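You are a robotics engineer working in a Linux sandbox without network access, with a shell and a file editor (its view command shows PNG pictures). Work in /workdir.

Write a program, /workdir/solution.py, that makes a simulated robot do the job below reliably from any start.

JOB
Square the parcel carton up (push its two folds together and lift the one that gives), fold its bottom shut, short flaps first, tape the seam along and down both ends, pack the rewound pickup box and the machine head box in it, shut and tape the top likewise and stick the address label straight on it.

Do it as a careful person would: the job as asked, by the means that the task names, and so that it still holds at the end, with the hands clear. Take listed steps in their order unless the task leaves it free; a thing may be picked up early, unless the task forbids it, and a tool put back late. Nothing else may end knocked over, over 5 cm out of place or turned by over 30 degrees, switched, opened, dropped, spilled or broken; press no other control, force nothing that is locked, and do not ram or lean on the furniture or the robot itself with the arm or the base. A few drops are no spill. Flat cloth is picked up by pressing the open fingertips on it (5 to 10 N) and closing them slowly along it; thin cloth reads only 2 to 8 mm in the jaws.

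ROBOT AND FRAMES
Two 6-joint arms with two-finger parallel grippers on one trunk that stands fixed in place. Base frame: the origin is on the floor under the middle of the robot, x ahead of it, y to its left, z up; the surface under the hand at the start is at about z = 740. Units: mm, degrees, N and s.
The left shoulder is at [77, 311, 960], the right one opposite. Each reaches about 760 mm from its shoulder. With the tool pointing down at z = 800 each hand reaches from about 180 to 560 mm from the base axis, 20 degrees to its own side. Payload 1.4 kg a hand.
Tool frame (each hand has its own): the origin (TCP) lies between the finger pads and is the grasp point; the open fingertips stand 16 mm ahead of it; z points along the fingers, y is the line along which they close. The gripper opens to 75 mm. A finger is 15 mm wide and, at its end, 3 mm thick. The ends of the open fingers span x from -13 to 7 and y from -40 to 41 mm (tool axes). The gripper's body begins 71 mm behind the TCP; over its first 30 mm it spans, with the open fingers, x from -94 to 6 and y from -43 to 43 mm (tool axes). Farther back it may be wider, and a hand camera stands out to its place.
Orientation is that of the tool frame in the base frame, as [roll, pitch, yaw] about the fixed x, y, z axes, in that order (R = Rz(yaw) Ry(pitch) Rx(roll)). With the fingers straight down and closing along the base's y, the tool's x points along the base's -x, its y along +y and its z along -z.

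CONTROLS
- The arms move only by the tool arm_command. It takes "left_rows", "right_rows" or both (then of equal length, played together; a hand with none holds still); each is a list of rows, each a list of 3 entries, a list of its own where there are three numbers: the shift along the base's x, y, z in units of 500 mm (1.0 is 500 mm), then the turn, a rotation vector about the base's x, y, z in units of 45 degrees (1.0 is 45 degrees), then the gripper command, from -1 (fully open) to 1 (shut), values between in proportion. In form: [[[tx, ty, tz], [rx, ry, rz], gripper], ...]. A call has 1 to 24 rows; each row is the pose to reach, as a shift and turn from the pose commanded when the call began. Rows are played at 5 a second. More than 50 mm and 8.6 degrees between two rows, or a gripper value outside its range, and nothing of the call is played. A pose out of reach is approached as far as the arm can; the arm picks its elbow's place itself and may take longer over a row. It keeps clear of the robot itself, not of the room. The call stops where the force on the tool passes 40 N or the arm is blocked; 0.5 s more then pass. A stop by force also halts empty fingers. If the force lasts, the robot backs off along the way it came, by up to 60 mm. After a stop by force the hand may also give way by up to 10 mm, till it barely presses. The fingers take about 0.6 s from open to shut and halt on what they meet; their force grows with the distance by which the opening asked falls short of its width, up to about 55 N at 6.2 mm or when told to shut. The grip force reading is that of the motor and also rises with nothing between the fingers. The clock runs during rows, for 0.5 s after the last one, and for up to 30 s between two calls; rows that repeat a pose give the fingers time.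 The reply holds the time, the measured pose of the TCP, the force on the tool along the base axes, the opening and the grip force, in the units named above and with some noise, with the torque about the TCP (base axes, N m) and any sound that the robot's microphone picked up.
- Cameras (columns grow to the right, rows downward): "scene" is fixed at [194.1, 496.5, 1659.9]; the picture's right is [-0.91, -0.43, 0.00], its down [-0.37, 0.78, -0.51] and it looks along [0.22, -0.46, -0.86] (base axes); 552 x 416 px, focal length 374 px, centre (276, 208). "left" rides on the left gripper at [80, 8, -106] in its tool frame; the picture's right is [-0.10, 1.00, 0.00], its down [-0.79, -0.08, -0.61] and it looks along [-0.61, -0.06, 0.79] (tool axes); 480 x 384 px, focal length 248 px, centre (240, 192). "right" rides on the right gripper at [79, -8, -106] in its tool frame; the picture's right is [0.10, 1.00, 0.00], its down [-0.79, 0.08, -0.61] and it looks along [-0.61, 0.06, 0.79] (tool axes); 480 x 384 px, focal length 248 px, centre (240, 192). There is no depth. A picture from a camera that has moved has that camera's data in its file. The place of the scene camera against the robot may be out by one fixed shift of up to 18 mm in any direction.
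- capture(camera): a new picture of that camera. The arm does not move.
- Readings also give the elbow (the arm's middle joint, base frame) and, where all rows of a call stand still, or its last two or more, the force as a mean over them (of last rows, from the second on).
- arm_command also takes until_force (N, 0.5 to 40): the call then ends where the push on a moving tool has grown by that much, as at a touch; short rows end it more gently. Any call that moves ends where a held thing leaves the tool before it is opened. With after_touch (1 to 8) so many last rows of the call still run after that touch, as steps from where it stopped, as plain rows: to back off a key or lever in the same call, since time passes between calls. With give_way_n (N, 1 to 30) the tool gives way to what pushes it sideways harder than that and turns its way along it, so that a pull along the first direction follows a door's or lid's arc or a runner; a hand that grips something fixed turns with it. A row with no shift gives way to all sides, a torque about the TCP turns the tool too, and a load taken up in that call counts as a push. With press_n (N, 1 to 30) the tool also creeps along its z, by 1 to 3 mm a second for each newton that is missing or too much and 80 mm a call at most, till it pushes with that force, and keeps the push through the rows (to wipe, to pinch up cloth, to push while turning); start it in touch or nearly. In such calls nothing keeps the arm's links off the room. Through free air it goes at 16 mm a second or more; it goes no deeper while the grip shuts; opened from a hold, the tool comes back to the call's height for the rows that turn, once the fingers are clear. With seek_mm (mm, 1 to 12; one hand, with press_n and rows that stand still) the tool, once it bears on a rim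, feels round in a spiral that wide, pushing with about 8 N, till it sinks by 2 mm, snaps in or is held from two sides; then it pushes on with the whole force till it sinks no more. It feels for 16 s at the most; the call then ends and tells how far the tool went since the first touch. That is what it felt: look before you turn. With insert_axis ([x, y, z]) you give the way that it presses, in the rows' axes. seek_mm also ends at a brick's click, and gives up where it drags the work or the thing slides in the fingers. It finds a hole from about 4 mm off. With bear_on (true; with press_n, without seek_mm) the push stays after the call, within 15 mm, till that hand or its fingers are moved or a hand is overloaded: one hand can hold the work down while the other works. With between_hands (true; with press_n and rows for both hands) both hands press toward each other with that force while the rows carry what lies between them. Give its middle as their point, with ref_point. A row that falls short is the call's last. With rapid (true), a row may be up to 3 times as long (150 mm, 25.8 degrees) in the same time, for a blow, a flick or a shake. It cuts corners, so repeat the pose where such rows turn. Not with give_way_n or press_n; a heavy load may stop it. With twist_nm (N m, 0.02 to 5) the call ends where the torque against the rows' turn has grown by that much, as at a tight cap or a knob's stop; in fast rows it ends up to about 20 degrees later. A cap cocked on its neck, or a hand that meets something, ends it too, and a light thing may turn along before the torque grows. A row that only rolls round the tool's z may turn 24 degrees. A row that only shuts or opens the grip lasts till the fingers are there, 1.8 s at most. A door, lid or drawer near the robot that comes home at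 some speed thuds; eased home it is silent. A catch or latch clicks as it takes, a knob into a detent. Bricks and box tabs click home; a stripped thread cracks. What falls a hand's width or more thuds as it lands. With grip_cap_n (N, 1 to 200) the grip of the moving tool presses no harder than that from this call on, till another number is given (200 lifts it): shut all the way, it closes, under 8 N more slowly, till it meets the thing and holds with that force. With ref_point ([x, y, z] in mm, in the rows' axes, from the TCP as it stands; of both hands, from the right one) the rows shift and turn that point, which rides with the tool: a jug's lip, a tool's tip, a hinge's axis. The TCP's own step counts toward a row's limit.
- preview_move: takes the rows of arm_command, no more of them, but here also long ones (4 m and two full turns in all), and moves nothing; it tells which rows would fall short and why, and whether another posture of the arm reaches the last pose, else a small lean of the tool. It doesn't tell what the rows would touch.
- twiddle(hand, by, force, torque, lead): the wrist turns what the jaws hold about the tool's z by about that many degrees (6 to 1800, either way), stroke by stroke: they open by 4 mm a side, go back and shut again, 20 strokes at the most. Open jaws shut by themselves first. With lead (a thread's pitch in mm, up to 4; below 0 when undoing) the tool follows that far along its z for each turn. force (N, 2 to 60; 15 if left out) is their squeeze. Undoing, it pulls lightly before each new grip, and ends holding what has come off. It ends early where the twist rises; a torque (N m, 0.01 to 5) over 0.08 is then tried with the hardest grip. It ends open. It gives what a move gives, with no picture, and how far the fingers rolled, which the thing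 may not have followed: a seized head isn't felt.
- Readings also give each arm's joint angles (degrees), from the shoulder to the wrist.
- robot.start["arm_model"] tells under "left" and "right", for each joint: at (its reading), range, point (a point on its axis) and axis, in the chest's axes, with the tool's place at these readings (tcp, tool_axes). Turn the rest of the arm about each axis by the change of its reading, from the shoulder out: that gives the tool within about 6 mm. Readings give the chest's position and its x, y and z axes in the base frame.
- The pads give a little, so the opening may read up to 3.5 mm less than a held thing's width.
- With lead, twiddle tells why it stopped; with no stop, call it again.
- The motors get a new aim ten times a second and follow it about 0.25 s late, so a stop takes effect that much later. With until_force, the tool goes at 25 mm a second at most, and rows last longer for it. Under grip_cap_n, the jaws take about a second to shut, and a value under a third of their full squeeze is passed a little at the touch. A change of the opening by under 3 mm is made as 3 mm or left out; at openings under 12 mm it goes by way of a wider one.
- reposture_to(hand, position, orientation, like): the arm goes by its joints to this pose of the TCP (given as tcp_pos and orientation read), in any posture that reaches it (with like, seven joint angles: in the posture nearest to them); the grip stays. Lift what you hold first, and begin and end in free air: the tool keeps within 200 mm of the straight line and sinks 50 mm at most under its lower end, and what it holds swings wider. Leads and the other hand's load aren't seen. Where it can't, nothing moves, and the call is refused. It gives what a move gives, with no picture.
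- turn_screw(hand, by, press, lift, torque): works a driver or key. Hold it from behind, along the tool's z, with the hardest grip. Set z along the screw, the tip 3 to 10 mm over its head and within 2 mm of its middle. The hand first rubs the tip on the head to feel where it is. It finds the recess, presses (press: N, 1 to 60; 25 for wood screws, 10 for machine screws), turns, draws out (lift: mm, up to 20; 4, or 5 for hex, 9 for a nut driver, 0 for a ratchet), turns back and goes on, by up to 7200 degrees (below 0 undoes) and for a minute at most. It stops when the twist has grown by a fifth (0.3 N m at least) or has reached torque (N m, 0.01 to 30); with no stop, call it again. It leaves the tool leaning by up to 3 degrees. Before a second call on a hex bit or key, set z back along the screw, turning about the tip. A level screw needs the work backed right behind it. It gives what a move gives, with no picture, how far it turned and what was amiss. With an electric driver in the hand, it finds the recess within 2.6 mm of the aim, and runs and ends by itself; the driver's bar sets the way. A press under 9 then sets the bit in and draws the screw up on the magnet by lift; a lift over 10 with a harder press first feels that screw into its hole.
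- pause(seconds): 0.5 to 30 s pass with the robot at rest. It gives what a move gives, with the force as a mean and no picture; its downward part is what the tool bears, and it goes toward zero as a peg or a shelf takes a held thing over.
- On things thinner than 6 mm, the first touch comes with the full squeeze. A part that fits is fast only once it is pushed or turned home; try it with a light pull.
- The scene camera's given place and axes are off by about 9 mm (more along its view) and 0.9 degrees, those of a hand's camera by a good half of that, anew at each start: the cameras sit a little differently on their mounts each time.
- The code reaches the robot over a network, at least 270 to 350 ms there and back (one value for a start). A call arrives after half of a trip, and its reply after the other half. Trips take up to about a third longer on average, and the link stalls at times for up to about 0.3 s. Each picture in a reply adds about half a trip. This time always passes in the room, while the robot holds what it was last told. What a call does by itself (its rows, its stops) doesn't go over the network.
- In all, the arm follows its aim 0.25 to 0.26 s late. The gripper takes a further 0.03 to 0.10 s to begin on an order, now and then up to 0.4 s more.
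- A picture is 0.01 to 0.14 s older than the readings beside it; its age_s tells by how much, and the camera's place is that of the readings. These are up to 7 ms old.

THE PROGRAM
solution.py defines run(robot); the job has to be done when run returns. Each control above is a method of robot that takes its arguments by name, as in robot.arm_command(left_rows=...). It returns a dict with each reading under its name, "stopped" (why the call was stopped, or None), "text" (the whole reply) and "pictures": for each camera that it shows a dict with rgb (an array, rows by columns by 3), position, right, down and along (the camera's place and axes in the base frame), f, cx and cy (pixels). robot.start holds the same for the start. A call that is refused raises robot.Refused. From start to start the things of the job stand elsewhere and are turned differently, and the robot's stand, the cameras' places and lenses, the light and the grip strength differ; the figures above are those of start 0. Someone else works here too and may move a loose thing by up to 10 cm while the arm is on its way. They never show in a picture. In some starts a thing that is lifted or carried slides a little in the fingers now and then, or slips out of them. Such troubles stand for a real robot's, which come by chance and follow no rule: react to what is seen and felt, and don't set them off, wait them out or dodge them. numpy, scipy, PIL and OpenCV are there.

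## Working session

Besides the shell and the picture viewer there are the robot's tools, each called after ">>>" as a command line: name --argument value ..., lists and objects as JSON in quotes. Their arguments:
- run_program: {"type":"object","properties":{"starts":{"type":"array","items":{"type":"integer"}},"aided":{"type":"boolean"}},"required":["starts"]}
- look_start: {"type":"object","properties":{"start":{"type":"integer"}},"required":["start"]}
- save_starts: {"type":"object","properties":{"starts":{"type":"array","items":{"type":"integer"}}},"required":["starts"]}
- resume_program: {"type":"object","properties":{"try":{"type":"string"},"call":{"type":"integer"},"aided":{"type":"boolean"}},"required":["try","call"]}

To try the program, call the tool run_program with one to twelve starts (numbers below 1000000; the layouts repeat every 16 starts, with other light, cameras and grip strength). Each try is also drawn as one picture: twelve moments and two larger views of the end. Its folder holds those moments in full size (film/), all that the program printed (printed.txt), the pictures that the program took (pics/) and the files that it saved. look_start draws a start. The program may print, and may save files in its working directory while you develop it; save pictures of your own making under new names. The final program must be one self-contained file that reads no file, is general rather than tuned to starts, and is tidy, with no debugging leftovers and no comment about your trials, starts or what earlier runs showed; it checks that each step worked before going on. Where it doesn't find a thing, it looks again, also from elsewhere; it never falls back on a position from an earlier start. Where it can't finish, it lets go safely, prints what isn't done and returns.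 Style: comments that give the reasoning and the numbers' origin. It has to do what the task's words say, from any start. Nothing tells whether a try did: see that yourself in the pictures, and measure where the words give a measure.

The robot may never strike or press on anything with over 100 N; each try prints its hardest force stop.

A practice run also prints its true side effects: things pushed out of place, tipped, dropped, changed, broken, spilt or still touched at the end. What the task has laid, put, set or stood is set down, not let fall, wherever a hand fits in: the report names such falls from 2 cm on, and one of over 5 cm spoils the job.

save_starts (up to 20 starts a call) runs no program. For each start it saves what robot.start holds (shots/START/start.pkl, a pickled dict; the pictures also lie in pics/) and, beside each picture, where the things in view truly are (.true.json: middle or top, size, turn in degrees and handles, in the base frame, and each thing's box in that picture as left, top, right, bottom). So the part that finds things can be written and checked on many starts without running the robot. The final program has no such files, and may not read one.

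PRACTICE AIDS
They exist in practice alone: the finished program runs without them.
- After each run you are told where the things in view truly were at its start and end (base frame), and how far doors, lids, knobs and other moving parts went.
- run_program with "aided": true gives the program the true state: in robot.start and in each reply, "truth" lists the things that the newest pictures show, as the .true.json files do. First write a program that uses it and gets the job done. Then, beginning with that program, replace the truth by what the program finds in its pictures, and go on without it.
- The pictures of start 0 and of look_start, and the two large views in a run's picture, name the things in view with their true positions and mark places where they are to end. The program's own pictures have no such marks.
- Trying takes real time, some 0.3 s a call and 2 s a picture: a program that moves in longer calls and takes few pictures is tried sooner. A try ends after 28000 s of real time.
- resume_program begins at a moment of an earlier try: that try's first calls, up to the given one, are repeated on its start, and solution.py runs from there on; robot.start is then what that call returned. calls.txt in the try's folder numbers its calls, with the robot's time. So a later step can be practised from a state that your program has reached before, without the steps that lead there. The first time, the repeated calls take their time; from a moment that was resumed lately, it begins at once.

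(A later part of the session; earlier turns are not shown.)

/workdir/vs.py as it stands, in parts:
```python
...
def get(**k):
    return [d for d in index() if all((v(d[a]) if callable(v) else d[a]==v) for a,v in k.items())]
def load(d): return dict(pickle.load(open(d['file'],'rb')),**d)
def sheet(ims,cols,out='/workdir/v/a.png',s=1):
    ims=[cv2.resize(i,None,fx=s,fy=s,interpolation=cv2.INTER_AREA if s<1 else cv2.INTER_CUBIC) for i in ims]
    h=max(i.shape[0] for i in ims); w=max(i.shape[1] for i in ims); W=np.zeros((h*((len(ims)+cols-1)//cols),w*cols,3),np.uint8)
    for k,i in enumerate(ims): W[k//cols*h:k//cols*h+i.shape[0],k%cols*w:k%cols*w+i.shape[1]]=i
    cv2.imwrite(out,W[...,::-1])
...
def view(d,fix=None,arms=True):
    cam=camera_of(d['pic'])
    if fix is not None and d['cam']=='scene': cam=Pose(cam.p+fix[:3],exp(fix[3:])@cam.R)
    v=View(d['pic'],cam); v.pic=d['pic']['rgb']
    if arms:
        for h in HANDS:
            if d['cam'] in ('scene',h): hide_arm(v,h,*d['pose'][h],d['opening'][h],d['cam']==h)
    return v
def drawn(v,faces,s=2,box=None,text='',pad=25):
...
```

```bash
cd /workdir; sed -n 620,1204p job.py
```

```text
        option = self.plan('left', folding, options, self.room('carton') + self.arm('right'), touched,
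                           lambda *option: np.linalg.norm(log(way(option, 90).R @ self.straddle(0, 0, 18).R.T)) / 20)
        self.things['carton'] = self.card()
        self.go('left', way(option, first - 24))
        self.against('left', [way(option, first - 8), way(option, first + 4, 3), way(option, first + 14, 5)])
        newtons, angle = 5, first
        while newtons < 10:
            tip = self.pose('left')[0] + self.pose('left')[1] @ TIP - hinge - self.error('right')[0] * V(1, 1, 0)
            before, angle = angle, np.degrees(np.arctan2(tip @ inward, tip[2])) + 3
            self.note(f'closing far {angle:.0f} {newtons}')
            if angle > 76:
                break
            newtons += angle < before + 7
            self.against('left', [way(option, min(angle + 20, 90), newtons)], step=6)
        else:
            raise Trouble('the far flap does not fold')
        self.against('left', [way(option, 90, 6)], step=6)
        self.flaps['far'] = 90
        self.note('folded far')

    def flap_way(self, side, option, angle, tilt, by_tip, force=0 * Z):
        """The right hand on a flap: with its tip on the face, or with the sloping back of its fingers on the edge."""
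        extra, yaw, lean, off = option
        (hinge, F), inward = self.carton.flap(side, angle), -self.carton.R @ SIDES[side]
        R = exp(inward * lean) @ tool(azimuth(inward) + yaw, tilt + extra)
        point, radius = (V(0, 0, 16), by_tip) if by_tip else (V(-26, 0, -11), FLAP)
        return at_tip(hinge + F @ V(off, 2, radius), R, inward * force[0] + Z * force[2], tip=point)

    def fold_short(self, side):
        """A level push on a flap slides or shears the open carton, and a fingertip slips on a steep one.
        So the back of the fingers bears down on the flap's edge, which also holds the carton to the table,
        and then rolls onto its tip. Bent on to 124 degrees, the flap stays at 68."""
        # Angle of the flap, tilt of the hand, the tip's distance from the hinge; level and downward force.
        stages = [(0, -14, 0, 0, 0), (5, -14, 0, 2, 5.5), (15, -14, 0, 1.4, 5.3), (28, -18, 0, .7, 5),
                  (45, -27, 0, .3, 4.5), (62, -36, 0, 0, 4.5), (80, -38, 0, 0, 5.5), (88, -34, 46, 0, 5.5),
                  (98, -26, 52, 0, 5.5), (110, -16, 57, -.3, 5.2), (124, -8, 60, -.6, 5)]

        def ways(option, stages):
            return [self.flap_way(side, option, *stage[:3], V(stage[3], 0, -stage[4])) for stage in stages]

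        def folding(*option):
            return [raised(ways(option, stages[:1])[0], 25), *ways(option, stages[::2])]

        options = grid((-6, 0, 6), (-24, -12, 0, 12), range(-30, 31, 6), range(-30, 31, 10))
        option = self.plan('right', folding, options, self.room('carton') + self.arm('left'),
                           [self.carton.flap_box(other, self.flaps[other]) for other in ('near', 'far')],
                           lambda extra, yaw, lean, off: abs(extra) / 3 + abs(yaw) / 8 + abs(lean) / 10 + abs(off) / 15)
        self.things['carton'] = self.card()
        self.go('right', folding(*option)[0])
        self.confirm('carton')
        rest = [stage for stage in stages if stage[0] >= self.flaps[side] - 12]
        first = ways(option, rest)[0]._replace(push=FREE)
        self.move('right', raised(first, 25), first, *ways(option, rest[:-4]), step=7, turn=4)
        self.note('folding 80')
        self.move('right', *ways(option, rest[-4:]), step=7, turn=4)
        self.note('folded ' + side)
        back = ways(option, [(106, -8, 60, 0, 0), (90, -8, 60, 0, 0)])
        self.move('right', *back, raised(back[-1], 70), step=15)
        self.flaps[side] = 65
        self.things['carton'] = self.card()

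    def fold_near(self):
        """Like a short flap, with a crease half as long again. The far flap ends the first go at 60 degrees."""
        by_edge = [(0, -8, 0, 0, 0), (5, -8, 0, 4, 8), (15, -8, 0, 3.2, 8), (28, -10, 0, 2, 7.5), (44, -14, 0, 1.3, 6),
                   (60, -18, 0, .8, 5.5)]
        by_tip = [(28, 14, 64, 0, 0), (40, 14, 64, 1.6, 1.6), (54, 16, 63, 2.2, 3.4), (70, 20, 61, 1.5, 4.6),
                  (90, 26, 58, .3, 6)]

        def ways(option, stages):
            return [self.flap_way('near', option, *stage[:3], V(stage[3], 0, -stage[4])) for stage in stages]

        def folding(*option):
            return [raised(ways(option, by_edge[:1])[0], 25), *ways(option, by_edge[1::2] + by_tip[::2])]

        options = grid((0, 6, 12), (-15, 0, 15), range(-30, 31, 6), range(-80, 11, 10))
        left = self.arm('left', self.want['left'], self.straddle(0), self.straddle(0, 0, 18))
        option = self.plan('right', folding, options, self.room('carton') + left,
                           [self.carton.flap_box('far', self.flaps['far'])],
                           lambda extra, yaw, lean, off: extra / 3 + abs(yaw) / 8 + abs(lean) / 6 + abs(off + 30) / 15)
        self.things['carton'] = self.card()
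        self.go('right', folding(*option)[0])
        self.against('right', ways(option, by_edge), step=7)
        self.note('folding 60')
        start = ways(option, by_tip)[0]
        self.against('right', [raised(self.want['right'], 8), raised(self.want['right'], 45), raised(start, 25), start], step=15)
        self.note('folding 28')
        self.against('right', ways(option, by_tip[:3]), step=6)
        self.note('folding 54')
        self.against('right', ways(option, by_tip[3:]), step=6)
        self.flaps['near'] = 90
        self.note('folded near')

    def let_go(self, hand):
        self.move(hand, Way(push=FREE))
        self.grip(hand, 45)
        self.move(hand, backed(self.want[hand], 60), step=15)

    def shut(self):
        """Folds the long flaps over the short ones; ends with the left hand across the seam."""
        # The carton slides at 1 N, so the left hand holds it by the far flap's corner.
        def corner(skew, sign):
            ways = [self.carton.pinch('far', angle, 88, skew, sign) for angle in (self.flaps['far'], 45)]
            return [backed(ways[0], 55, 50), *ways]

        option = self.plan('left', corner, grid((-55, -65, -75), (1, -1)), self.room('carton'),
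                           [self.carton.flap_box('near', 0)], lambda skew, sign: abs(skew + 65) / 5)
        self.go('left', corner(*option)[0])
        self.confirm('carton')
        carton, t = self.carton, self.carton.R[:, 0]
        self.move('left', *[way._replace(opening=50) for way in corner(*option)[:2]], step=15)
        self.pinch('left')
        self.move('left', Way(push=wrench(-Z * 3)))
        self.note('corner')

        # A long flap jams on short ones that stand up. The finger's fin is long enough to hold
        # both down, till the far flap has come over them.
        def fin(yaw, lean, off, up, newtons=0):
            along = Rz(yaw) @ t
            R = exp(-along * lean) @ tool(azimuth(along), 42, 180)
            p = carton.at(0, off, HALF[2] - 2 + up) + along * 57 - R @ V(-7, 0, 16)
            return Way(p, R, 0, wrench(-Z * newtons, R @ V(-50, 0, -22)))

        def flattening(*option):
            return [fin(*option, up) for up in (75, 40, -4)]

        touched = [carton.flap_box('near', 0), carton.flap_box('far', 40)]
        fins = self.plan('right', flattening, grid(range(-24, 13, 6), range(0, 31, 5), range(-8, 25, 4)),
                         self.room('carton') + self.arm('left'), touched, lambda yaw, lean, off: abs(yaw) / 8 + lean / 8)
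        self.go('right', fin(*fins, 75))
        self.move('right', fin(*fins, 40), fin(*fins, -4, 4), step=10)
        self.note('flattened')

        def turned(angle, moment):
            return self.bending('far', angle, 88, *option, moment)

        self.move('left', *[turned(angle, .22) for angle in (10, 20, 32, 42)], step=8, turn=4)
        self.move('right', fin(*fins[:2], fins[2] + 5, 20), fin(*fins[:2], fins[2] + 10, 75), step=15)
        self.move('left', turned(45, .25), turn=4)
        self.flaps.update(left=86, right=86, far=45)
        self.note('latched')

        self.fold_near()
        press = self.want['right']
        self.move_both([turned(45, 0)._replace(push=FREE), turned(25, 0)._replace(push=FREE)],
                       [press._replace(push=wrench(-Z * 11, press.R @ TIP))], turn=5)
        self.flaps['far'] = 25
        self.let_go('left')
        self.fold_far()

        # A finger that slid over the seam would catch on the near flap's edge, so it comes down from above.
        self.move_both([self.straddle(6, 0, 18, opening) for opening in (0, 14, 22, 30, 38, 44, 50, 50)]
                       + [self.straddle(7), self.straddle(16)], [self.want['right']], step=4, turn=5)
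        self.move('right', Way(push=FREE))
        self.move('right', backed(raised(self.want['right'], 30), 40), step=20)
        self.things['carton'], self.seam_held = [carton.block(CARD)], False
        self.note('shut')

    # ------------------------------------------------------------ the tape gun

    def gun_way(self, gun, force=0 * Z):
        hand = within(gun, self.hold)
        return Way(*hand, 0, wrench(force, gun.p - hand.p))

    def held_gun(self):
        return within(Pose(*self.pose('right')), inverse(self.hold))

    def take_gun(self, grip):
        self.go('right', backed(Way(*within(self.gun, grip), 60), 60))
        self.confirm('gun')
        self.move('right', backed(Way(*within(self.gun, grip), 60), -3), step=15)
        self.grip('right', 0)
        hold = within(inverse(self.gun), Pose(*self.pose('right')))
        self.hold = Pose(V(hold.p[0], grip.p[1], hold.p[2]), grip.R)
        self.load['right'] = GUN_WEIGHT, (GUN_MIDDLE - self.hold.p) @ self.hold.R
        self.carries['right'] = (GUN_BALLS[:, :3] - self.hold.p) @ self.hold.R, GUN_BALLS[:, 3]
        del self.things['gun']
        self.shift('right', Z * 35, step=10)
        self.note('gun taken')

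    def put_gun(self, gun):
        way = self.gun_way(gun)
        self.go('right', raised(way, 35))
        self.move('right', raised(way, 8), raised(way, -2), step=7)
        self.load['right'], self.carries['right'] = (0.0, 0 * Z), None
        self.move('right', way, way)
        self.grip('right', 60)
        self.move('right', backed(way, 65, 60), step=20)
        self.gun = gun
        self.things['gun'] = gun_boxes(gun)
        self.note('gun put')

    def turn_gun(self):
        """The wrist can hold the gun to the seam only with the camera toward its nose, and can't
        take it like that as it lies. So the gun is first turned to lie across the arm."""
        home = self.gun_home = self.gun
        self.carrying = next((grip for grip in CARRYING if ik('right', *within(home, grip))[1] > 16), CARRYING[-1])
        handle = within(home, self.carrying).p
        flat = self.best_pushes('gun')[2]
        spare = [Box(self.spot, Rz(self.seam), (227, 157, 400)),
                 Box(flat.p + flat.R @ V(243, 0, 0), flat.R, (80, 200, 400))]

        def laid(dx, dy, yaw):
            return Pose(handle + V(dx, dy, 0) - Rz(yaw) @ self.carrying.p, Rz(yaw))

        def turning(*option):
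            return [Way(*within(laid(*option), grip), 60) for grip in (self.carrying, TAPING)]

        def cost(dx, dy, yaw):
            gun = laid(dx, dy, yaw)
            balls = gun.p + GUN_BALLS[:, :3] @ gun.R.T
            return (np.hypot(dx, dy) / 40 + max(20 - clearance(balls, GUN_BALLS[:, 3], self.room('gun'), 0), 0) * 2
                    + max(80 - clearance(balls, GUN_BALLS[:, 3], spare, 0), 0)
                    + max(self.edge + 15 - balls[0, 0], 0))

        options = grid(range(-100, 61, 20), range(-220, 61, 20), range(-20, 91, 10))
        self.gun_rest = laid(*self.plan('right', turning, options, self.room('gun'), cost=cost))
        self.take_gun(self.carrying)
        self.put_gun(self.gun_rest)

    def straddle(self, newtons, up=0, lean=0, opening=50):
        """The left hand, open, on both long flaps; when it leans, on the far one alone."""
        R = exp(self.carton.R[:, 0] * lean) @ tool(azimuth(-self.carton.R[:, 0]), 42)
        tip = V(0, -opening / 2 * np.sign(R[:, 1] @ self.carton.R[:, 1]), 16)
        way = at_tip(self.carton.top(60, -21, up), R, -Z * newtons, opening, tip)
        return way if lean else way._replace(push=wrench(-Z * newtons, R @ TIP))

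    def tape(self):
        """Lays strips till one has gone on in one piece from end to end."""
        for _ in range(3):
            self.stretch = .1
            try:
                return self.lay_strip()
            except Trouble as trouble:
                self.note(f'closing trouble {trouble}')
                if self.carries['right'] is None:
                    raise
                # Drawn well away, the tape tears off.
                gun = self.held_gun()
                along = (gun.p - self.carton.c) @ self.carton.R[:, 0]
                away = self.carton.R[:, 0] * np.sign(along) * 30 * (abs(along) > 105)
                self.move('right', Way(self.pose('right')[0] + away, push=FREE), step=15)
                if self.seam_held:
                    self.move('left', Way(push=FREE))
                    self.move('left', raised(self.want['left'], 30), step=15)
                    self.park('left', self.carton.c)
                self.shift('right', Z * (self.carton.top(0, 0, 90) - gun.p)[2], step=20)
                if self.seam_held:
                    self.go('right', self.gun_way(taping(self.carton, -170, 40, 80)))
                    self.find_carton('left')
                    self.go('left', self.straddle(0, 35))
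                    self.move('left', self.straddle(0), self.straddle(16), step=10)
            finally:
                self.stretch = .06
        raise Trouble('the seam is not taped')

    def lay_strip(self):
        """Up the right end, along the seam and down the left end, while the left hand holds the carton.
        The tape sticks under 5 N, and tears if the roller skips some 30 mm."""
        self.confirm('carton')
        carton, t = self.carton, self.carton.R[:, 0]
        side, end = cross(Z, t), HALF[0] + CARD / 2 + ROLLER
        aim = V(0, 0, 0)

        def at(along, up, tilt, force=0 * Z):
            gun = taping(carton, along, up, tilt)
            return self.gun_way(Pose(gun.p + aim, gun.R), force)

        def place():
            return (self.held_gun().p - aim - carton.top(0, 0)) @ carton.R

        def roll(*ways, astray=32):
            stopped = self.against('right', ways)
            self.note('roll', place(), self.roller_offset(False), self.exerted('right', -self.hold.p @ self.hold.R) @ carton.R)
            wanted = within(Pose(*self.want['right'][:2]), inverse(self.hold)).p
            if stopped or np.linalg.norm(self.held_gun().p - wanted) > astray or np.linalg.norm(aim) > 50:
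                raise Trouble('the roller has left the seam')

        self.go('right', at(-end - 30, -55, 80))
< truncated lines 279-315 >
...lf.move('left', raised(self.want['left'], 30), step=15)
        self.go('left', above)
        self.move('left', press._replace(push=FREE), press, step=10)
        self.note('held down')

        roll(*[at(along, ROLLER, tilt, t - Z * 5.5) for along, tilt in [(0, 64), (40, 55), (75, 47)]])
        roll(at(90, ROLLER, 43, t - Z * 4))
        # The far corner is felt for: there the roller drops, on an arc about the wrist. Pressed to
        # the wall before it touches, it would swing back up on that arc.
        aim += Z * (place()[2] - ROLLER)
        for along in np.arange(97, end + 30, 6):
            roll(*[at(along, ROLLER, 41, t - Z * 4)] * 2, astray=55)
            if place()[2] < ROLLER - 6:
                break
        aim += t * (along - 2 - (end - ROLLER))
        roll(at(end + 10, -13, 39), at(end - 2, -13, 38))
        for newtons in 1.5, 3, 6:
            roll(at(end - 2 * (newtons < 2), -13, 37, -t * newtons))
            aim += t * (place()[0] - end) - Z * max(place()[2] + 13, 0)
        roll(at(end, -28, 37, -t * 6 - Z), at(end, -42, 37, -t * 6 - Z))
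        torn = self.heard('snap')
        # Raising the handle brings the blade down on the tape.
        for tilt in 37, 46, 53, 60, 68:
            roll(at(end, -52, tilt, -t * 6))
            if self.heard('snap'):
                break
        roll(at(end, -52, tilt), at(end + 40, -52, tilt))
        if torn:
            raise Trouble('the tape has torn')
        self.move('left', Way(push=FREE))
        self.move('left', above, step=15)
        self.park('left', carton.c)
        self.move('right', at(end + 40, 60, tilt), at(0, 80, 75), step=25)
        self.note('taped')

    # ------------------------------------------------------------ packing

    def take_box(self, hand, name, grip):
        self.go(hand, self.taking(hand, self.goods[name], grip)[0])
        self.confirm(name)
        self.move(hand, *self.taking(hand, self.goods[name], grip)[:2], step=12)
        self.grip(hand, GOODS[name][1] - 8)
        self.hold = hold = box_grip(*grip[:4])  # a box that is taken aslant comes straight in the jaws
        corners = np.array(grid((-.5, .5), (-.5, .5), (-1, 0))) * GOODS[name]
        self.carries[hand] = (corners - hold.p) @ hold.R, np.zeros(8)
        self.load[hand] = BOX_WEIGHT, (corners.mean(0) - hold.p) @ hold.R
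        del self.things[name]
        self.move(hand, Way(self.taking(hand, self.goods[name], grip)[2].p), step=15)
        self.note('box taken')

    def put_box(self, hand, name, course, opening):
        ways = [Way(*within(box, self.hold), self.want[hand].opening, FREE) for box in course]
        way, box = ways[-1], course[-1]
        self.go(hand, ways[0])
        self.move(hand, *ways[:-1], raised(way, 20), step=18)
        self.move(hand, raised(way, -4), step=6)
        self.load[hand], self.carries[hand] = (0.0, 0 * Z), None
        self.move(hand, raised(way, -4), raised(way, -4))
        self.note('box down')
        self.grip(hand, opening)
        self.move(hand, raised(way, 30, opening), step=10)
        self.move(hand, *[w._replace(opening=opening) for w in ways[-2::-1]], step=20)
        self.goods[name] = box
        self.things[name] = [box_of(name, box)]
        self.note('box put')

    def taking(self, hand, box, grip):
        """Over the box, at it, and lifted. Upward the reach gets shorter, so the hand draws in a little."""
        way = Way(*within(box, box_grip(*grip)), 75)
        inward = unit((BASE[hand] - way.p) * V(1, 1, 0))
        return [backed(way, 36), way, way._replace(p=way.p + Z * 28 + inward * 4)]

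    def rate_taking(self, name, hand, grip, places=None):
        paths = [self.taking(hand, box, grip) for box in places or [self.goods[name]]]
        return np.minimum(self.rate(hand, paths, self.room(name, 'board'), self.things['board']), 20)

    def pack(self, name, off):
        """The two boxes go in side by side. The hand, 194 mm long with its camera, must keep between
        the short flaps; it may lean toward the middle, off the long wall."""
        carton, size = self.carton, GOODS[name]
        self.things['carton'] = self.card()
        boxes, turns = self.room('carton', *GOODS), grid((0, 180), range(-20, 9, 4))

        def course(lean, roll, along, turn, end, tip):
            grip = box_grip(lean, roll, along, turn)
            P, radii = hand_points('right', 60)
            x = (grip.p + P @ grip.R.T)[:, 0]
            middle = (max(size[0] / 2, (x + radii).max()) + min(-size[0] / 2, (x - radii).min())) / 2
            return [Pose(carton.at(-middle * cos(end), off * k, size[2] + CARD + 5 - HALF[2] + up),
                         carton.R @ exp(X * tip * k) @ Rz(end))
                    for up, k in [(184, .3), (125, .45), (62, 1), (0, 1)]]

        def packing(*option):
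            return [Way(*within(box, box_grip(*option[:4])), 60) for box in course(*option)]

        def ease(hand, grip):
            return max((self.rate_taking(name, hand, (*grip, aslant))[0] - abs(aslant) / 3, aslant)
                       for aslant in (0, -10, 10))

        room = {(hand, grip): self.rate(hand, [packing(*grip, *turn) for turn in turns], boxes, self.card()).max()
                for hand, grip in grid(HANDS, PACKING_GRIPS)}
        packers = [packer for packer in room if room[packer] > min(max(room.values()), 6) - 3]
        if max(ease(*packer)[0] for packer in packers) < 9:
            self.bring_near(name, packers)
        hand, grip = max(packers, key=lambda packer: min(ease(*packer)[0], 15) + room[packer] - packer[1][0] / 10)
        option = self.plan(hand, packing, [(*grip, *turn) for turn in turns], boxes, self.card())
        score, aslant = ease(hand, grip)
        self.planned(hand, ease, (aslant,), score)
        self.park(OTHER[hand], carton.c, self.goods[name].p,
                  ways=packing(*option)[:1] + self.taking(hand, self.goods[name], grip))
        self.take_box(hand, name, (*grip, aslant))
        self.put_box(hand, name, course(*option), size[1] + 10)

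    def bring_near(self, name, packers):
        """Sets a box down, on the table or the board, where one of these hands and grips can take it."""
        size, board = GOODS[name], self.things['board'][0]
        places = np.random.default_rng(0).uniform((self.edge + 25, -220, 0), (680, 400, 360), (5000, 3))
        axes = Rotation.from_euler('z', places[:, 2:], degrees=True).as_matrix()

        def corners(scale):
            outline = np.array(grid((-.5, 0, .5), (-.5, .5), (0,))) * size * (*scale, 0)
            return (places * V(1, 1, 0) + Z * (TABLE + 6))[:, None] + outline @ np.swapaxes(axes, 1, 2)

        on_board = box_distance(corners((.6, .9)), board).max(1) < 0
        outside = corners((1.15, 1.8)) + Z * 14 * on_board[:, None, None]
        free = (clearance(outside, 0, self.room(name), 0) > 5) & (corners((.6, 1))[..., 0].min(1) > self.edge)
        places = [Pose(V(x, y, TABLE + size[2] + board.size[2] * up), R)
                  for (x, y, _), R, up in zip(places[free], axes[free], on_board[free])]
        then = np.max([self.rate_taking(name, *packer, places) for packer in packers], 0)
        good = np.flatnonzero(then > then.max() - 8)
        places, then = [places[i] for i in good], then[good]

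        def first(hand, grip):
            lean, _, along, _, aslant = grip
            return self.rate_taking(name, hand, grip)[0], abs(lean) / 12 + abs(along) / 10 + abs(aslant) / 3

        def best_place(hand, grip):
            score, cost = first(hand, grip)
            there = np.minimum(then, self.rate_taking(name, hand, grip[:4], places))
            merit = (min(score, there.max()) + there - cost
                     - [np.linalg.norm(box.p - self.goods[name].p) / 150 for box in places])
            return merit.max(), min(score, there[merit.argmax()]), merit.argmax(), hand, grip

        options = grid(HANDS, grid((-15, 0, 15, 28, 40, 50), (0,), (0, -25), (0, 180), (0, -12, 12)))
        options.sort(key=lambda option: -np.subtract(*first(*option)))
        _, score, place, hand, grip = max(best_place(*option) for option in options[:8])
        place = places[place]
        self.planned(hand, best_place, (*place.p, azimuth(place.R[:, 0]), *grip), score)
        self.park(OTHER[hand], self.goods[name].p, place.p, ways=self.taking(hand, place, grip))
        self.take_box(hand, name, grip)
        self.put_box(hand, name, [Pose(place.p + Z * 28, place.R), place], 75)

    # ------------------------------------------------------------ the label

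    def stick_label(self):
        """Peels the label off by the end that overhangs the feeder's lip, and lays it on a long flap."""
        def grip(skew, tilt, roll, back=0):
            """In the label's frame, x toward the feeder. The lip lies 20 mm from the free end."""
            tip = V(-43 - 6.5 * abs(sin(skew)), -np.clip(skew / 60, -1, 1) * 20, 0) - heading(skew) * back
            return Pose(*at_tip(tip, tool(skew, tilt, roll))[:2])

        def target(along, flap, turn):
            return Pose(self.carton.top(along, flap * 28), self.carton.R @ Rz(turn))

        def labelling(*option):
            take = Way(*within(self.label, grip(*option[:3])), 30)
            lay = Way(*within(target(*option[3:]), grip(*option[:3])), 30)
            return [Way(*within(self.label, grip(*option[:3], 45)), 30), take, raised(take, 70),
                    raised(lay, 70), raised(lay, 18)]

        def best_hand():
            scores = {hand: self.rate(hand, [labelling(*o) for o in options], self.room('carton'),
                                      self.things['carton']).max() for hand in HANDS}
            return max((min(scores[hand], 10), hand == 'left', hand) for hand in HANDS)

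        # Coming from the side, the finger's straight edge has to face the feeder.
        options = [o for o in grid(range(-105, 106, 15), (45, 58, 70), (90, -90), (-40, 0, 40), (1, -1), (0, 180))
                   if o[0] * o[2] <= 0]
        for _ in range(3):
            if best_hand()[0] > 6:
                break
            self.swing(azimuth(self.carton.R[:, 0]) - 25)
            self.find_carton()
        carton, hand = self.carton, best_hand()[2]
        boxes, near = self.room('carton'), self.things['carton']
        option = self.plan(hand, labelling, options, boxes, near,
                           lambda skew, tilt, roll, along, *_: abs(skew) / 30 + (70 - tilt) / 6 + abs(along) / 15)
        self.park(OTHER[hand], carton.c, self.label.p, ways=labelling(*option)[2:4])
        self.go(hand, labelling(*option)[0])
        self.confirm('label')
        self.move(hand, *labelling(*option)[:2], step=10)
        self.note('at label')
        self.grip(hand, 0)
        away = -self.label.R[:, 0]
        self.shift(hand, away * 30 + Z * 45, step=6)
        self.shift(hand, away * 30 + Z * 50, step=15)
        self.note('peeled')
        hold = grip(*option[:3])
        corners = np.array(grid((-57, 57), (-38, 38), (0,))) - np.outer([0, 0, 1, 1], Z * 65)
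        self.carries[hand] = (corners - hold.p) @ hold.R, np.zeros(4)
        goal = target(*option[3:])
        lay, back = Way(*within(goal, hold), 0, FREE), -goal.R[:, 0]
        self.go(hand, raised(lay, 85)._replace(p=lay.p + Z * 85 - back * 15))
        self.note('over')
        self.move(hand, Way(lay.p + Z * 55 - back * 15), Way(lay.p + Z * 25 - back * 4), Way(lay.p + Z * 8), step=6)
        self.note('laid')
        self.carries[hand] = None
        self.grip(hand, 14)
        self.shift(hand, -lay.R[:, 2] * V(1, 1, 0) * 30, step=6)
        self.shift(hand, Z * 60, step=20)
        self.note('released')

        def dabbing(az, tilt, roll):
            return [at_tip(goal.p + goal.R @ V(x, y, up), tool(az, tilt, roll), -Z * 6 * (not up))
                    for x, y in [(40, 0), (0, 0), (-42, 0), (-42, 24), (-42, -24)] for up in (12, 0, 12)]

        option = self.plan(hand, dabbing, grid(range(-180, 180, 30), (15, 30, 45), (-90, 0, 90)),
                           boxes + self.arm(OTHER[hand]), near,
                           lambda az, tilt, roll: tilt / 10)
        self.go(hand, raised(dabbing(*option)[0], 20))
        self.move(hand, *dabbing(*option), step=12)
        self.shift(hand, Z * 50)
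        self.note('labelled')

    # ------------------------------------------------------------ the whole job

    def choose_spot(self):
        """Both arms work best on a carton near the robot, its seam about toward the left shoulder.
        It must stand on the table, clear of the board, with room for the gun at its left end."""
        def seam(x, y):
            return azimuth(BASE['left'] - V(x, y, 0)) + 1

        def cost(x, y):
            outline = V(x, y, TABLE + 10) + np.array(grid((-114, 0, 114), (-79, 0, 79), (0,))) @ Rz(seam(x, y)).T
            nose = V(x, y, TABLE + 40) + heading(seam(x, y)) * 150
            tight = (max(32 - clearance(outline, 0, self.things['board'], 0), 0)
                     + max(55 - clearance(np.vstack([nose, outline]), 0, self.things['feeder'], 0), 0))
            return np.hypot(x - 157, y) + 10 * tight

        x, y = min(grid(max(self.edge + 92, 360) + V(0, 15, 30), range(-300, -119, 10)), key=lambda o: cost(*o))
        self.spot, self.seam = V(x, y, TABLE), seam(x, y)

    def steps(self):
        def return_gun():
            self.take_gun(self.carrying)
            self.put_gun(self.gun_home)

        def put_gun():
            self.put_gun(self.gun_rest)

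        def flare():
            for side in sorted(self.pinched):
                self.flare(side)
                self.pinched.remove(side)
            self.find_carton()

        def short(n):
            return [(f'flare{n}', flare), (f'left{n}', lambda: self.fold_short('left')), (f'findl{n}', self.find_carton),
                    (f'right{n}', lambda: self.fold_short('right')), (f'findr{n}', self.find_carton),
                    (f'placer{n}', lambda: self.bring_to_spot(4.5))]

        pickup, heads = GOODS
        return [('survey', self.survey), ('spot', self.choose_spot), ('turn gun', self.turn_gun),
                ('square', self.square_up), ('stand1', self.stand_up),
                ('find2', self.find_carton), ('place1', self.bring_to_spot), *short(1), ('shut1', self.shut), ('take1', lambda: self.take_gun(TAPING)), ('tape1', self.tape), ('gun1', put_gun),
                ('find3', self.find_carton), ('swing', lambda: self.swing(98)), ('find3b', self.find_carton),
                ('roll', self.roll_over), ('find4', self.find_carton),
                ('stand2', self.stand_up), ('find5', self.find_carton), ('place2', self.bring_to_spot),
                ('pack1', lambda: self.pack(heads, -30)), ('pack2', lambda: self.pack(pickup, 23)),
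                ('find6', self.find_carton), *short(2), ('shut2', self.shut), ('take2', lambda: self.take_gun(TAPING)), ('tape2', self.tape), ('gun2', put_gun),
                ('gun3', return_gun), ('find7', self.find_carton), ('label', self.stick_label)]
```

```bash
cd /workdir; cat > v8.py <<'E'
from vs import *
S={}
for d in get(tag='survey',cam='scene'):
    if d['k']<16: S[d['k']]=d
print(sorted(S))
ims=[]
for k in (0,2,6,8,9,10,12,13,15):
    d=load(S[k]); v=view(d); ims.append(drawn(v,[],1,text=str(k)))
sheet(ims,3)
E
python v8.py; sed -n 305,358p job.py; sed -n 897,936p job.py
```

```text
[0, 1, 2, 3, 4, 5, 6, 7, 8, 9, 10, 11, 12, 13, 14, 15]

            option[hand] = self.plan(hand, pushing, grid(range(12, 41, 4), range(-18, 19, 6), (-30, -15, 0, 15)),
                                     self.room('carton', 'board'), self.things['board'], functools.partial(fold_cost, hand))
            way = pushing(*option[hand])[0]
            fold[hand] = way.p - fold_way(self.flat, hand, option[hand], 0 * Z, first).p
            self.go(hand, raised(way, 45))
        self.confirm('carton')

        def both(*stages, step=8):
            """Stages: the walls' angle, the push, and how hard the right hand bears down."""
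            self.move_both(*[[fold_way(self.flat, h, option[h], fold[h], angle, newtons, down if h == 'right' else 4)
                              for angle, newtons, down in stages] for h in HANDS], step=step)

        def tips():
            ends = {h: self.pose(h)[0] + self.pose(h)[1] @ V(0, -self.want[h].opening / 2 * np.sign(self.want[h].R[2, 1]), 16)
                    for h in HANDS}
            return {'left': ends['left'], 'right': ends['right'] - fold_rise(self.flat, first)}

        def width():
            return np.linalg.norm(tips()['right'] - tips()['left'])

        def level():
            fold['right'][2] += .7 * (height - tips()['right'][2])

        # The left fingertip stands on the table, against the lower layer. The right one has to meet the
        # upper layer, 9 to 12 mm up: only so has the push a lever, of 5 mm, on the creases.
        flat = first < 12
        both((first, 0, 0))
        for h in HANDS:
            fold[h][2] = TABLE - 2
        both((first, 0, 4 * flat))
        self.note(f'closing {tips()["left"][2]:.0f} {tips()["right"][2]:.0f}')
        fold = tips()
        height = fold['right'][2] = fold['right'][2] + flat * (above - 3 * sin(option['right'][0]))
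        both((first, 0, 0), (first, 0, 0))
        # A push made before both tips touch would swing the right one up over the card.
        for step in 14, 12, 10, 8, 8, 8, 8, 8, 8:
            before = width()
            level()
            fold['right'] += inward['right'] * step
            both((first, 0, 0), step=4)
            if before - width() < step / 2 and width() < 395:
                break
        self.note(f'closing {width():.0f} {tips()["right"][2] - height:.1f}')
        self.stretch = .1
        for newtons in (4, 8, 13, 17, 20) if flat else (3,):
            if newtons < 10:
                level()
            for h, tip in tips().items():
                fold[h] += inward[h] * ((tip - fold[h]) @ inward[h] + 2 * (newtons < 15))
            both((first, newtons, 0), (first, newtons, 0))
            self.note(f'closing {newtons} {width():.0f} {tips()["right"][2] - height:.1f}')
            # The arms give by about a millimetre for each newton.
            if flat and (width() < 338 - newtons or tips()['right'][2] > height + 6.5):
        self.go('right', at(-end - 30, -55, 80))
        aim -= side * (self.roller_offset()[1] - place()[1])
        self.sounds = []
        roll(at(-end - 15, -55, 80))
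        roll(at(-end, -55, 80), at(-end, -55, 80, t * 6.5))
        wall = t * (place()[0] + end)
        aim += wall
        roll(at(-end, -38, 80, t * 6.5 + Z), at(-end, -18, 80, t * 6.5 + Z))
        if not self.heard('rip'):
            raise Trouble('the tape does not stick')
        # The roller may bear down only once it is over the corner.
        roll(at(-end, -8, 79, t * 5 + Z), at(-end, 3, 78, t * 3 + Z))
        while place()[0] < -end + 11:
            roll(at(-end + 6, ROLLER + 2, 76, t * 2), at(-end + 12, ROLLER + 1, 75, t * 1.5))
            aim += (t + Z) * 3 * (place()[0] < -end + 11)
        roll(at(-end + 15, ROLLER, 74, t - Z * 2), at(-end + 15, ROLLER, 74, t - Z * 6))
        aim += Z * (place()[2] - ROLLER) - wall * .7
        roll(at(-75, ROLLER, 72, t - Z * 5.5), at(-40, ROLLER, 70, t - Z * 5.5))
        if not self.heard('rip'):
            raise Trouble('the tape does not stick')
        aim -= side * (self.roller_offset()[1] - place()[1])

        # The tape now holds the flaps, and the left hand makes way: it holds the carton down beside the seam.
        self.seam_held = True
        ahead = [at(along, up, tilt, force) for along, up, tilt, force in
                 [(-40, ROLLER, 70, -Z * 5), (20, ROLLER, 60, -Z * 5), (70, ROLLER, 48, -Z * 5), (100, ROLLER, 42, -Z * 4),
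                  (end + 6, ROLLER, 41, t - Z * 4), (end, -55, 37, -t * 6), (end + 30, -58, 70, 0 * Z)]]
        guns = [box for way in ahead for box in gun_boxes(within(Pose(*way[:2]), inverse(self.hold)))]

        def pressing(along, off, az, tilt, roll):
            return [at_tip(carton.top(along, -off, up), tool(az, tilt, roll), -Z * 16 * (not up)) for up in (30, 0)]

        options = grid((0, 25, 50), (58,), range(-135, -59, 15), (35, 45, 55, 65), range(-120, 61, 30))
        option = self.plan('left', pressing, options, self.room('carton') + guns + grown(self.arm('right', *ahead), 8),
                           [carton.block(CARD)], lambda along, off, az, tilt, roll: along / 8 + tilt / 20, then=ahead)
        above, press = pressing(*option)
        self.move('left', Way(push=FREE))
        self.move('left', raised(self.want['left'], 30), step=15)
        self.go('left', above)
        self.move('left', press._replace(push=FREE), press, step=10)
```

View /workdir/v/a.png

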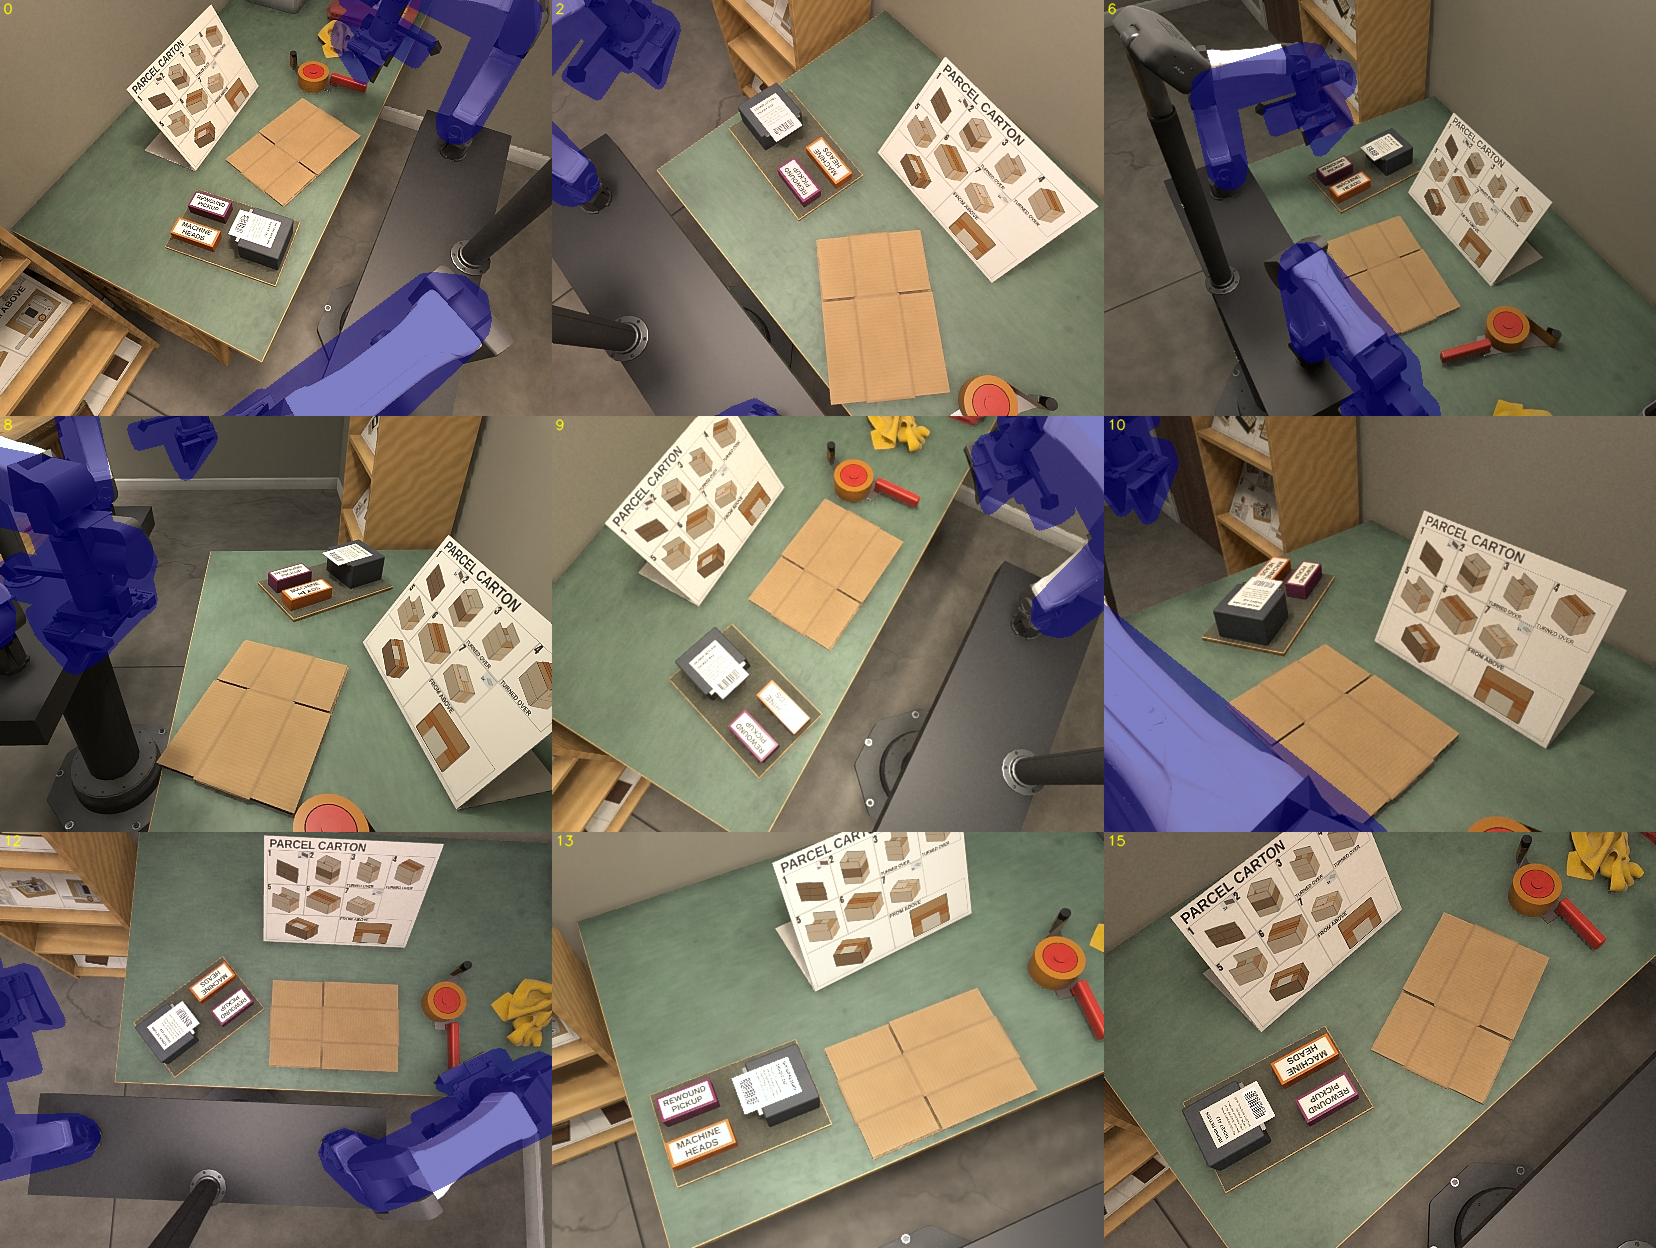

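```bash
cd /workdir; ls shots | tr '\n' ' '; python - <<'E'
import pickle,glob,numpy as np
for k in (0,16,32,48,6,22,38,10,26):
    try:
        s=pickle.load(open(f'/workdir/shots/{k}/start.pkl','rb')); p=s['pictures']['scene']; print(k,np.round(p['position']),np.round(p['along'],2),round(p['f']),p['rgb'].shape,s['left_tcp_pos'],s['right_tcp_pos'],list(s['pictures']))
    except Exception as e: print(k,e)
E
ls shots/0 shots/0/pics; cat lay.py | head -20
```

```text
0 1 10 11 12 13 14 15 2 3 4 5 6 7 8 9 0 [ 194.  496. 1660.] [ 0.22 -0.46 -0.86] 374 (416, 552, 3) [263.7, 457.5, 968.1] [304.1, -137.5, 969.5] ['scene', 'right', 'left']
16 [Errno 2] No such file or directory: '/workdir/shots/16/start.pkl'
32 [Errno 2] No such file or directory: '/workdir/shots/32/start.pkl'
48 [Errno 2] No such file or directory: '/workdir/shots/48/start.pkl'
6 [-113. -918. 2092.] [ 0.32  0.59 -0.75] 572 (416, 552, 3) [316.4, 235.6, 1006.4] [318.7, -98.4, 969.4] ['scene', 'right', 'left']
22 [Errno 2] No such file or directory: '/workdir/shots/22/start.pkl'
38 [Errno 2] No such file or directory: '/workdir/shots/38/start.pkl'
10 [  67. -651. 1445.] [ 0.52  0.59 -0.62] 489 (416, 552, 3) [233.7, 495.1, 968.1] [258.5, -87.6, 1023.4] ['scene', 'right', 'left']
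26 [Errno 2] No such file or directory: '/workdir/shots/26/start.pkl'
shots/0:
pics
start.pkl

shots/0/pics:
000_left.json
000_left.png
000_left.true.json
000_right.json
000_right.png
000_right.true.json
000_scene.json
000_scene.png
000_scene.true.json
import json,glob
from core import *
EDGE=[273,213,200,193,253,257,177,263,357,373,200,243,193,367,257,283]
def layout(k):
    T={}
    for f in glob.glob(f'/workdir/shots/{k}/pics/*.true.json'):
        j=json.load(open(f))
        for t in j['things']: T[t['name']]=t
    return T
def flat(k):
    t=layout(k)['parcel carton inside']; C=Rz(t['yaw']); c=np.array(t['top'])+C[:,1]*44.5; c[2]=740
    return c,C
if __name__=='__main__':
    G=[(az,t,r) for az in range(-60,100,10) for t in range(20,66,5) for r in range(-120,121,30)]
    for k in range(16):
        c,C=flat(k); u,w=C[:,0],C[:,1]; yaw=azimuth(u); s=f'{k:2d} {c[:2].round()} {yaw:.0f}'
        for h,p,a0,sg in('left',c-113*u-20*w,yaw,1),('right',c+263*u-20*w,yaw+180,-1):
            R=np.array([tool(a0+sg*a,t,r) for a,t,r in G]); m=ik(h,p+Z*3-R@TIP,R)[1]
            ok=[g for g,x in zip(G,m) if x>8]
            s+=f' | {h} r={np.linalg.norm((p-BASE[h])[:2]):.0f} '+' '.join(f"t{t}:{min([g[0] for g in ok if g[1]==t and g[0]>=0],default=None)}" for t in (25,35,45,55,65))
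```

>>> save_starts --starts '[16,17,18,19,20,21,22,23,24,25,26,27,28,29,30,31,38,42,54,58]'

```text
shots/16: start.pkl, pics/000_scene.true.json, pics/000_right.true.json, pics/000_left.true.json
shots/17: start.pkl, pics/000_scene.true.json, pics/000_right.true.json, pics/000_left.true.json
shots/18: start.pkl, pics/000_scene.true.json, pics/000_right.true.json, pics/000_left.true.json
shots/19: start.pkl, pics/000_scene.true.json, pics/000_right.true.json, pics/000_left.true.json
shots/20: start.pkl, pics/000_scene.true.json, pics/000_right.true.json, pics/000_left.true.json
shots/21: start.pkl, pics/000_scene.true.json, pics/000_right.true.json, pics/000_left.true.json
shots/22: start.pkl, pics/000_scene.true.json, pics/000_right.true.json, pics/000_left.true.json
shots/23: start.pkl, pics/000_scene.true.json, pics/000_right.true.json, pics/000_left.true.json
shots/24: start.pkl, pics/000_scene.true.json, pics/000_right.true.json, pics/000_left.true.json
shots/25: start.pkl, pics/000_scene.true.json, pics/000_right.true.json, pics/000_left.true.json
shots/26: start.pkl, pics/000_scene.true.json, pics/000_right.true.json, pics/000_left.true.json
shots/27: start.pkl, pics/000_scene.true.json, pics/000_right.true.json, pics/000_left.true.json
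shots/28: start.pkl, pics/000_scene.true.json, pics/000_right.true.json, pics/000_left.true.json
shots/29: start.pkl, pics/000_scene.true.json, pics/000_right.true.json, pics/000_left.true.json
shots/30: start.pkl, pics/000_scene.true.json, pics/000_right.true.json, pics/000_left.true.json
shots/31: start.pkl, pics/000_scene.true.json, pics/000_right.true.json, pics/000_left.true.json
shots/38: start.pkl, pics/000_scene.true.json, pics/000_right.true.json, pics/000_left.true.json
shots/42: start.pkl, pics/000_scene.true.json, pics/000_right.true.json, pics/000_left.true.json
shots/54: start.pkl, pics/000_scene.true.json, pics/000_right.true.json, pics/000_left.true.json
shots/58: start.pkl, pics/000_scene.true.json, pics/000_right.true.json, pics/000_left.true.json
```

```bash
cd /workdir; python - <<'E'
import pickle,glob,numpy as np,cv2
from vs import sheet
ims=[]
for k in (0,16,6,22,38,54,10,26,42,58,2,18,8,24):
    s=pickle.load(open(f'/workdir/shots/{k}/start.pkl','rb')); p=s['pictures']['scene']; print(k,np.round(p['position']),np.round(p['along'],2),round(p['f']),s['left_tcp_pos'],s['right_tcp_pos'])
for k in range(16,32):
    s=pickle.load(open(f'/workdir/shots/{k}/start.pkl','rb')); im=s['pictures']['scene']['rgb'].copy(); cv2.putText(im,str(k),(3,25),0,.9,(255,255,0),2); ims.append(im)
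sheet(ims,4,s=.7)
E
```

```text
0 [ 194.  496. 1660.] [ 0.22 -0.46 -0.86] 374 [263.7, 457.5, 968.1] [304.1, -137.5, 969.5]
16 [ 265.  122. 1816.] [ 0.22 -0.19 -0.96] 446 [263.4, 457.5, 968.4] [257.1, -90.3, 1005.4]
6 [-113. -918. 2092.] [ 0.32  0.59 -0.75] 572 [316.4, 235.6, 1006.4] [318.7, -98.4, 969.4]
22 [ 235. -599. 1453.] [ 0.2   0.7  -0.68] 408 [327.6, 220.7, 969.1] [270.5, -36.1, 969.5]
38 [  59. -585. 1394.] [ 0.4   0.68 -0.61] 432 [318.8, 232.4, 1010.6] [272.6, -31.1, 969.0]
54 [ 104. -620. 1377.] [ 0.44  0.67 -0.59] 435 [336.2, 207.2, 969.7] [263.5, -69.2, 969.5]
10 [  67. -651. 1445.] [ 0.52  0.59 -0.62] 489 [233.7, 495.1, 968.1] [258.5, -87.6, 1023.4]
26 [ 101.  270. 1797.] [ 0.37 -0.28 -0.89] 560 [234.2, 496.1, 968.2] [321.3, -91.3, 969.4]
42 [ 169.   28. 1791.] [ 0.23 -0.05 -0.97] 488 [325.5, 221.0, 969.6] [268.5, -56.5, 969.2]
58 [ 254. -639. 1535.] [ 0.24  0.65 -0.72] 441 [234.2, 496.0, 967.4] [268.8, -47.8, 969.8]
2 [ 217. -311. 1796.] [ 0.22  0.26 -0.94] 454 [283.4, 431.8, 968.4] [286.6, -172.1, 990.7]
18 [ 182.  172. 1805.] [ 0.2  -0.19 -0.96] 407 [283.0, 430.3, 969.2] [327.5, -221.0, 969.5]
8 [ 550. -897. 1407.] [ 0.02  0.79 -0.61] 429 [282.8, 431.6, 989.0] [324.3, -223.1, 969.4]
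24 [ 332. -304. 1838.] [ 0.27  0.15 -0.95] 443 [285.1, 431.8, 968.3] [328.8, -217.6, 969.3]
```

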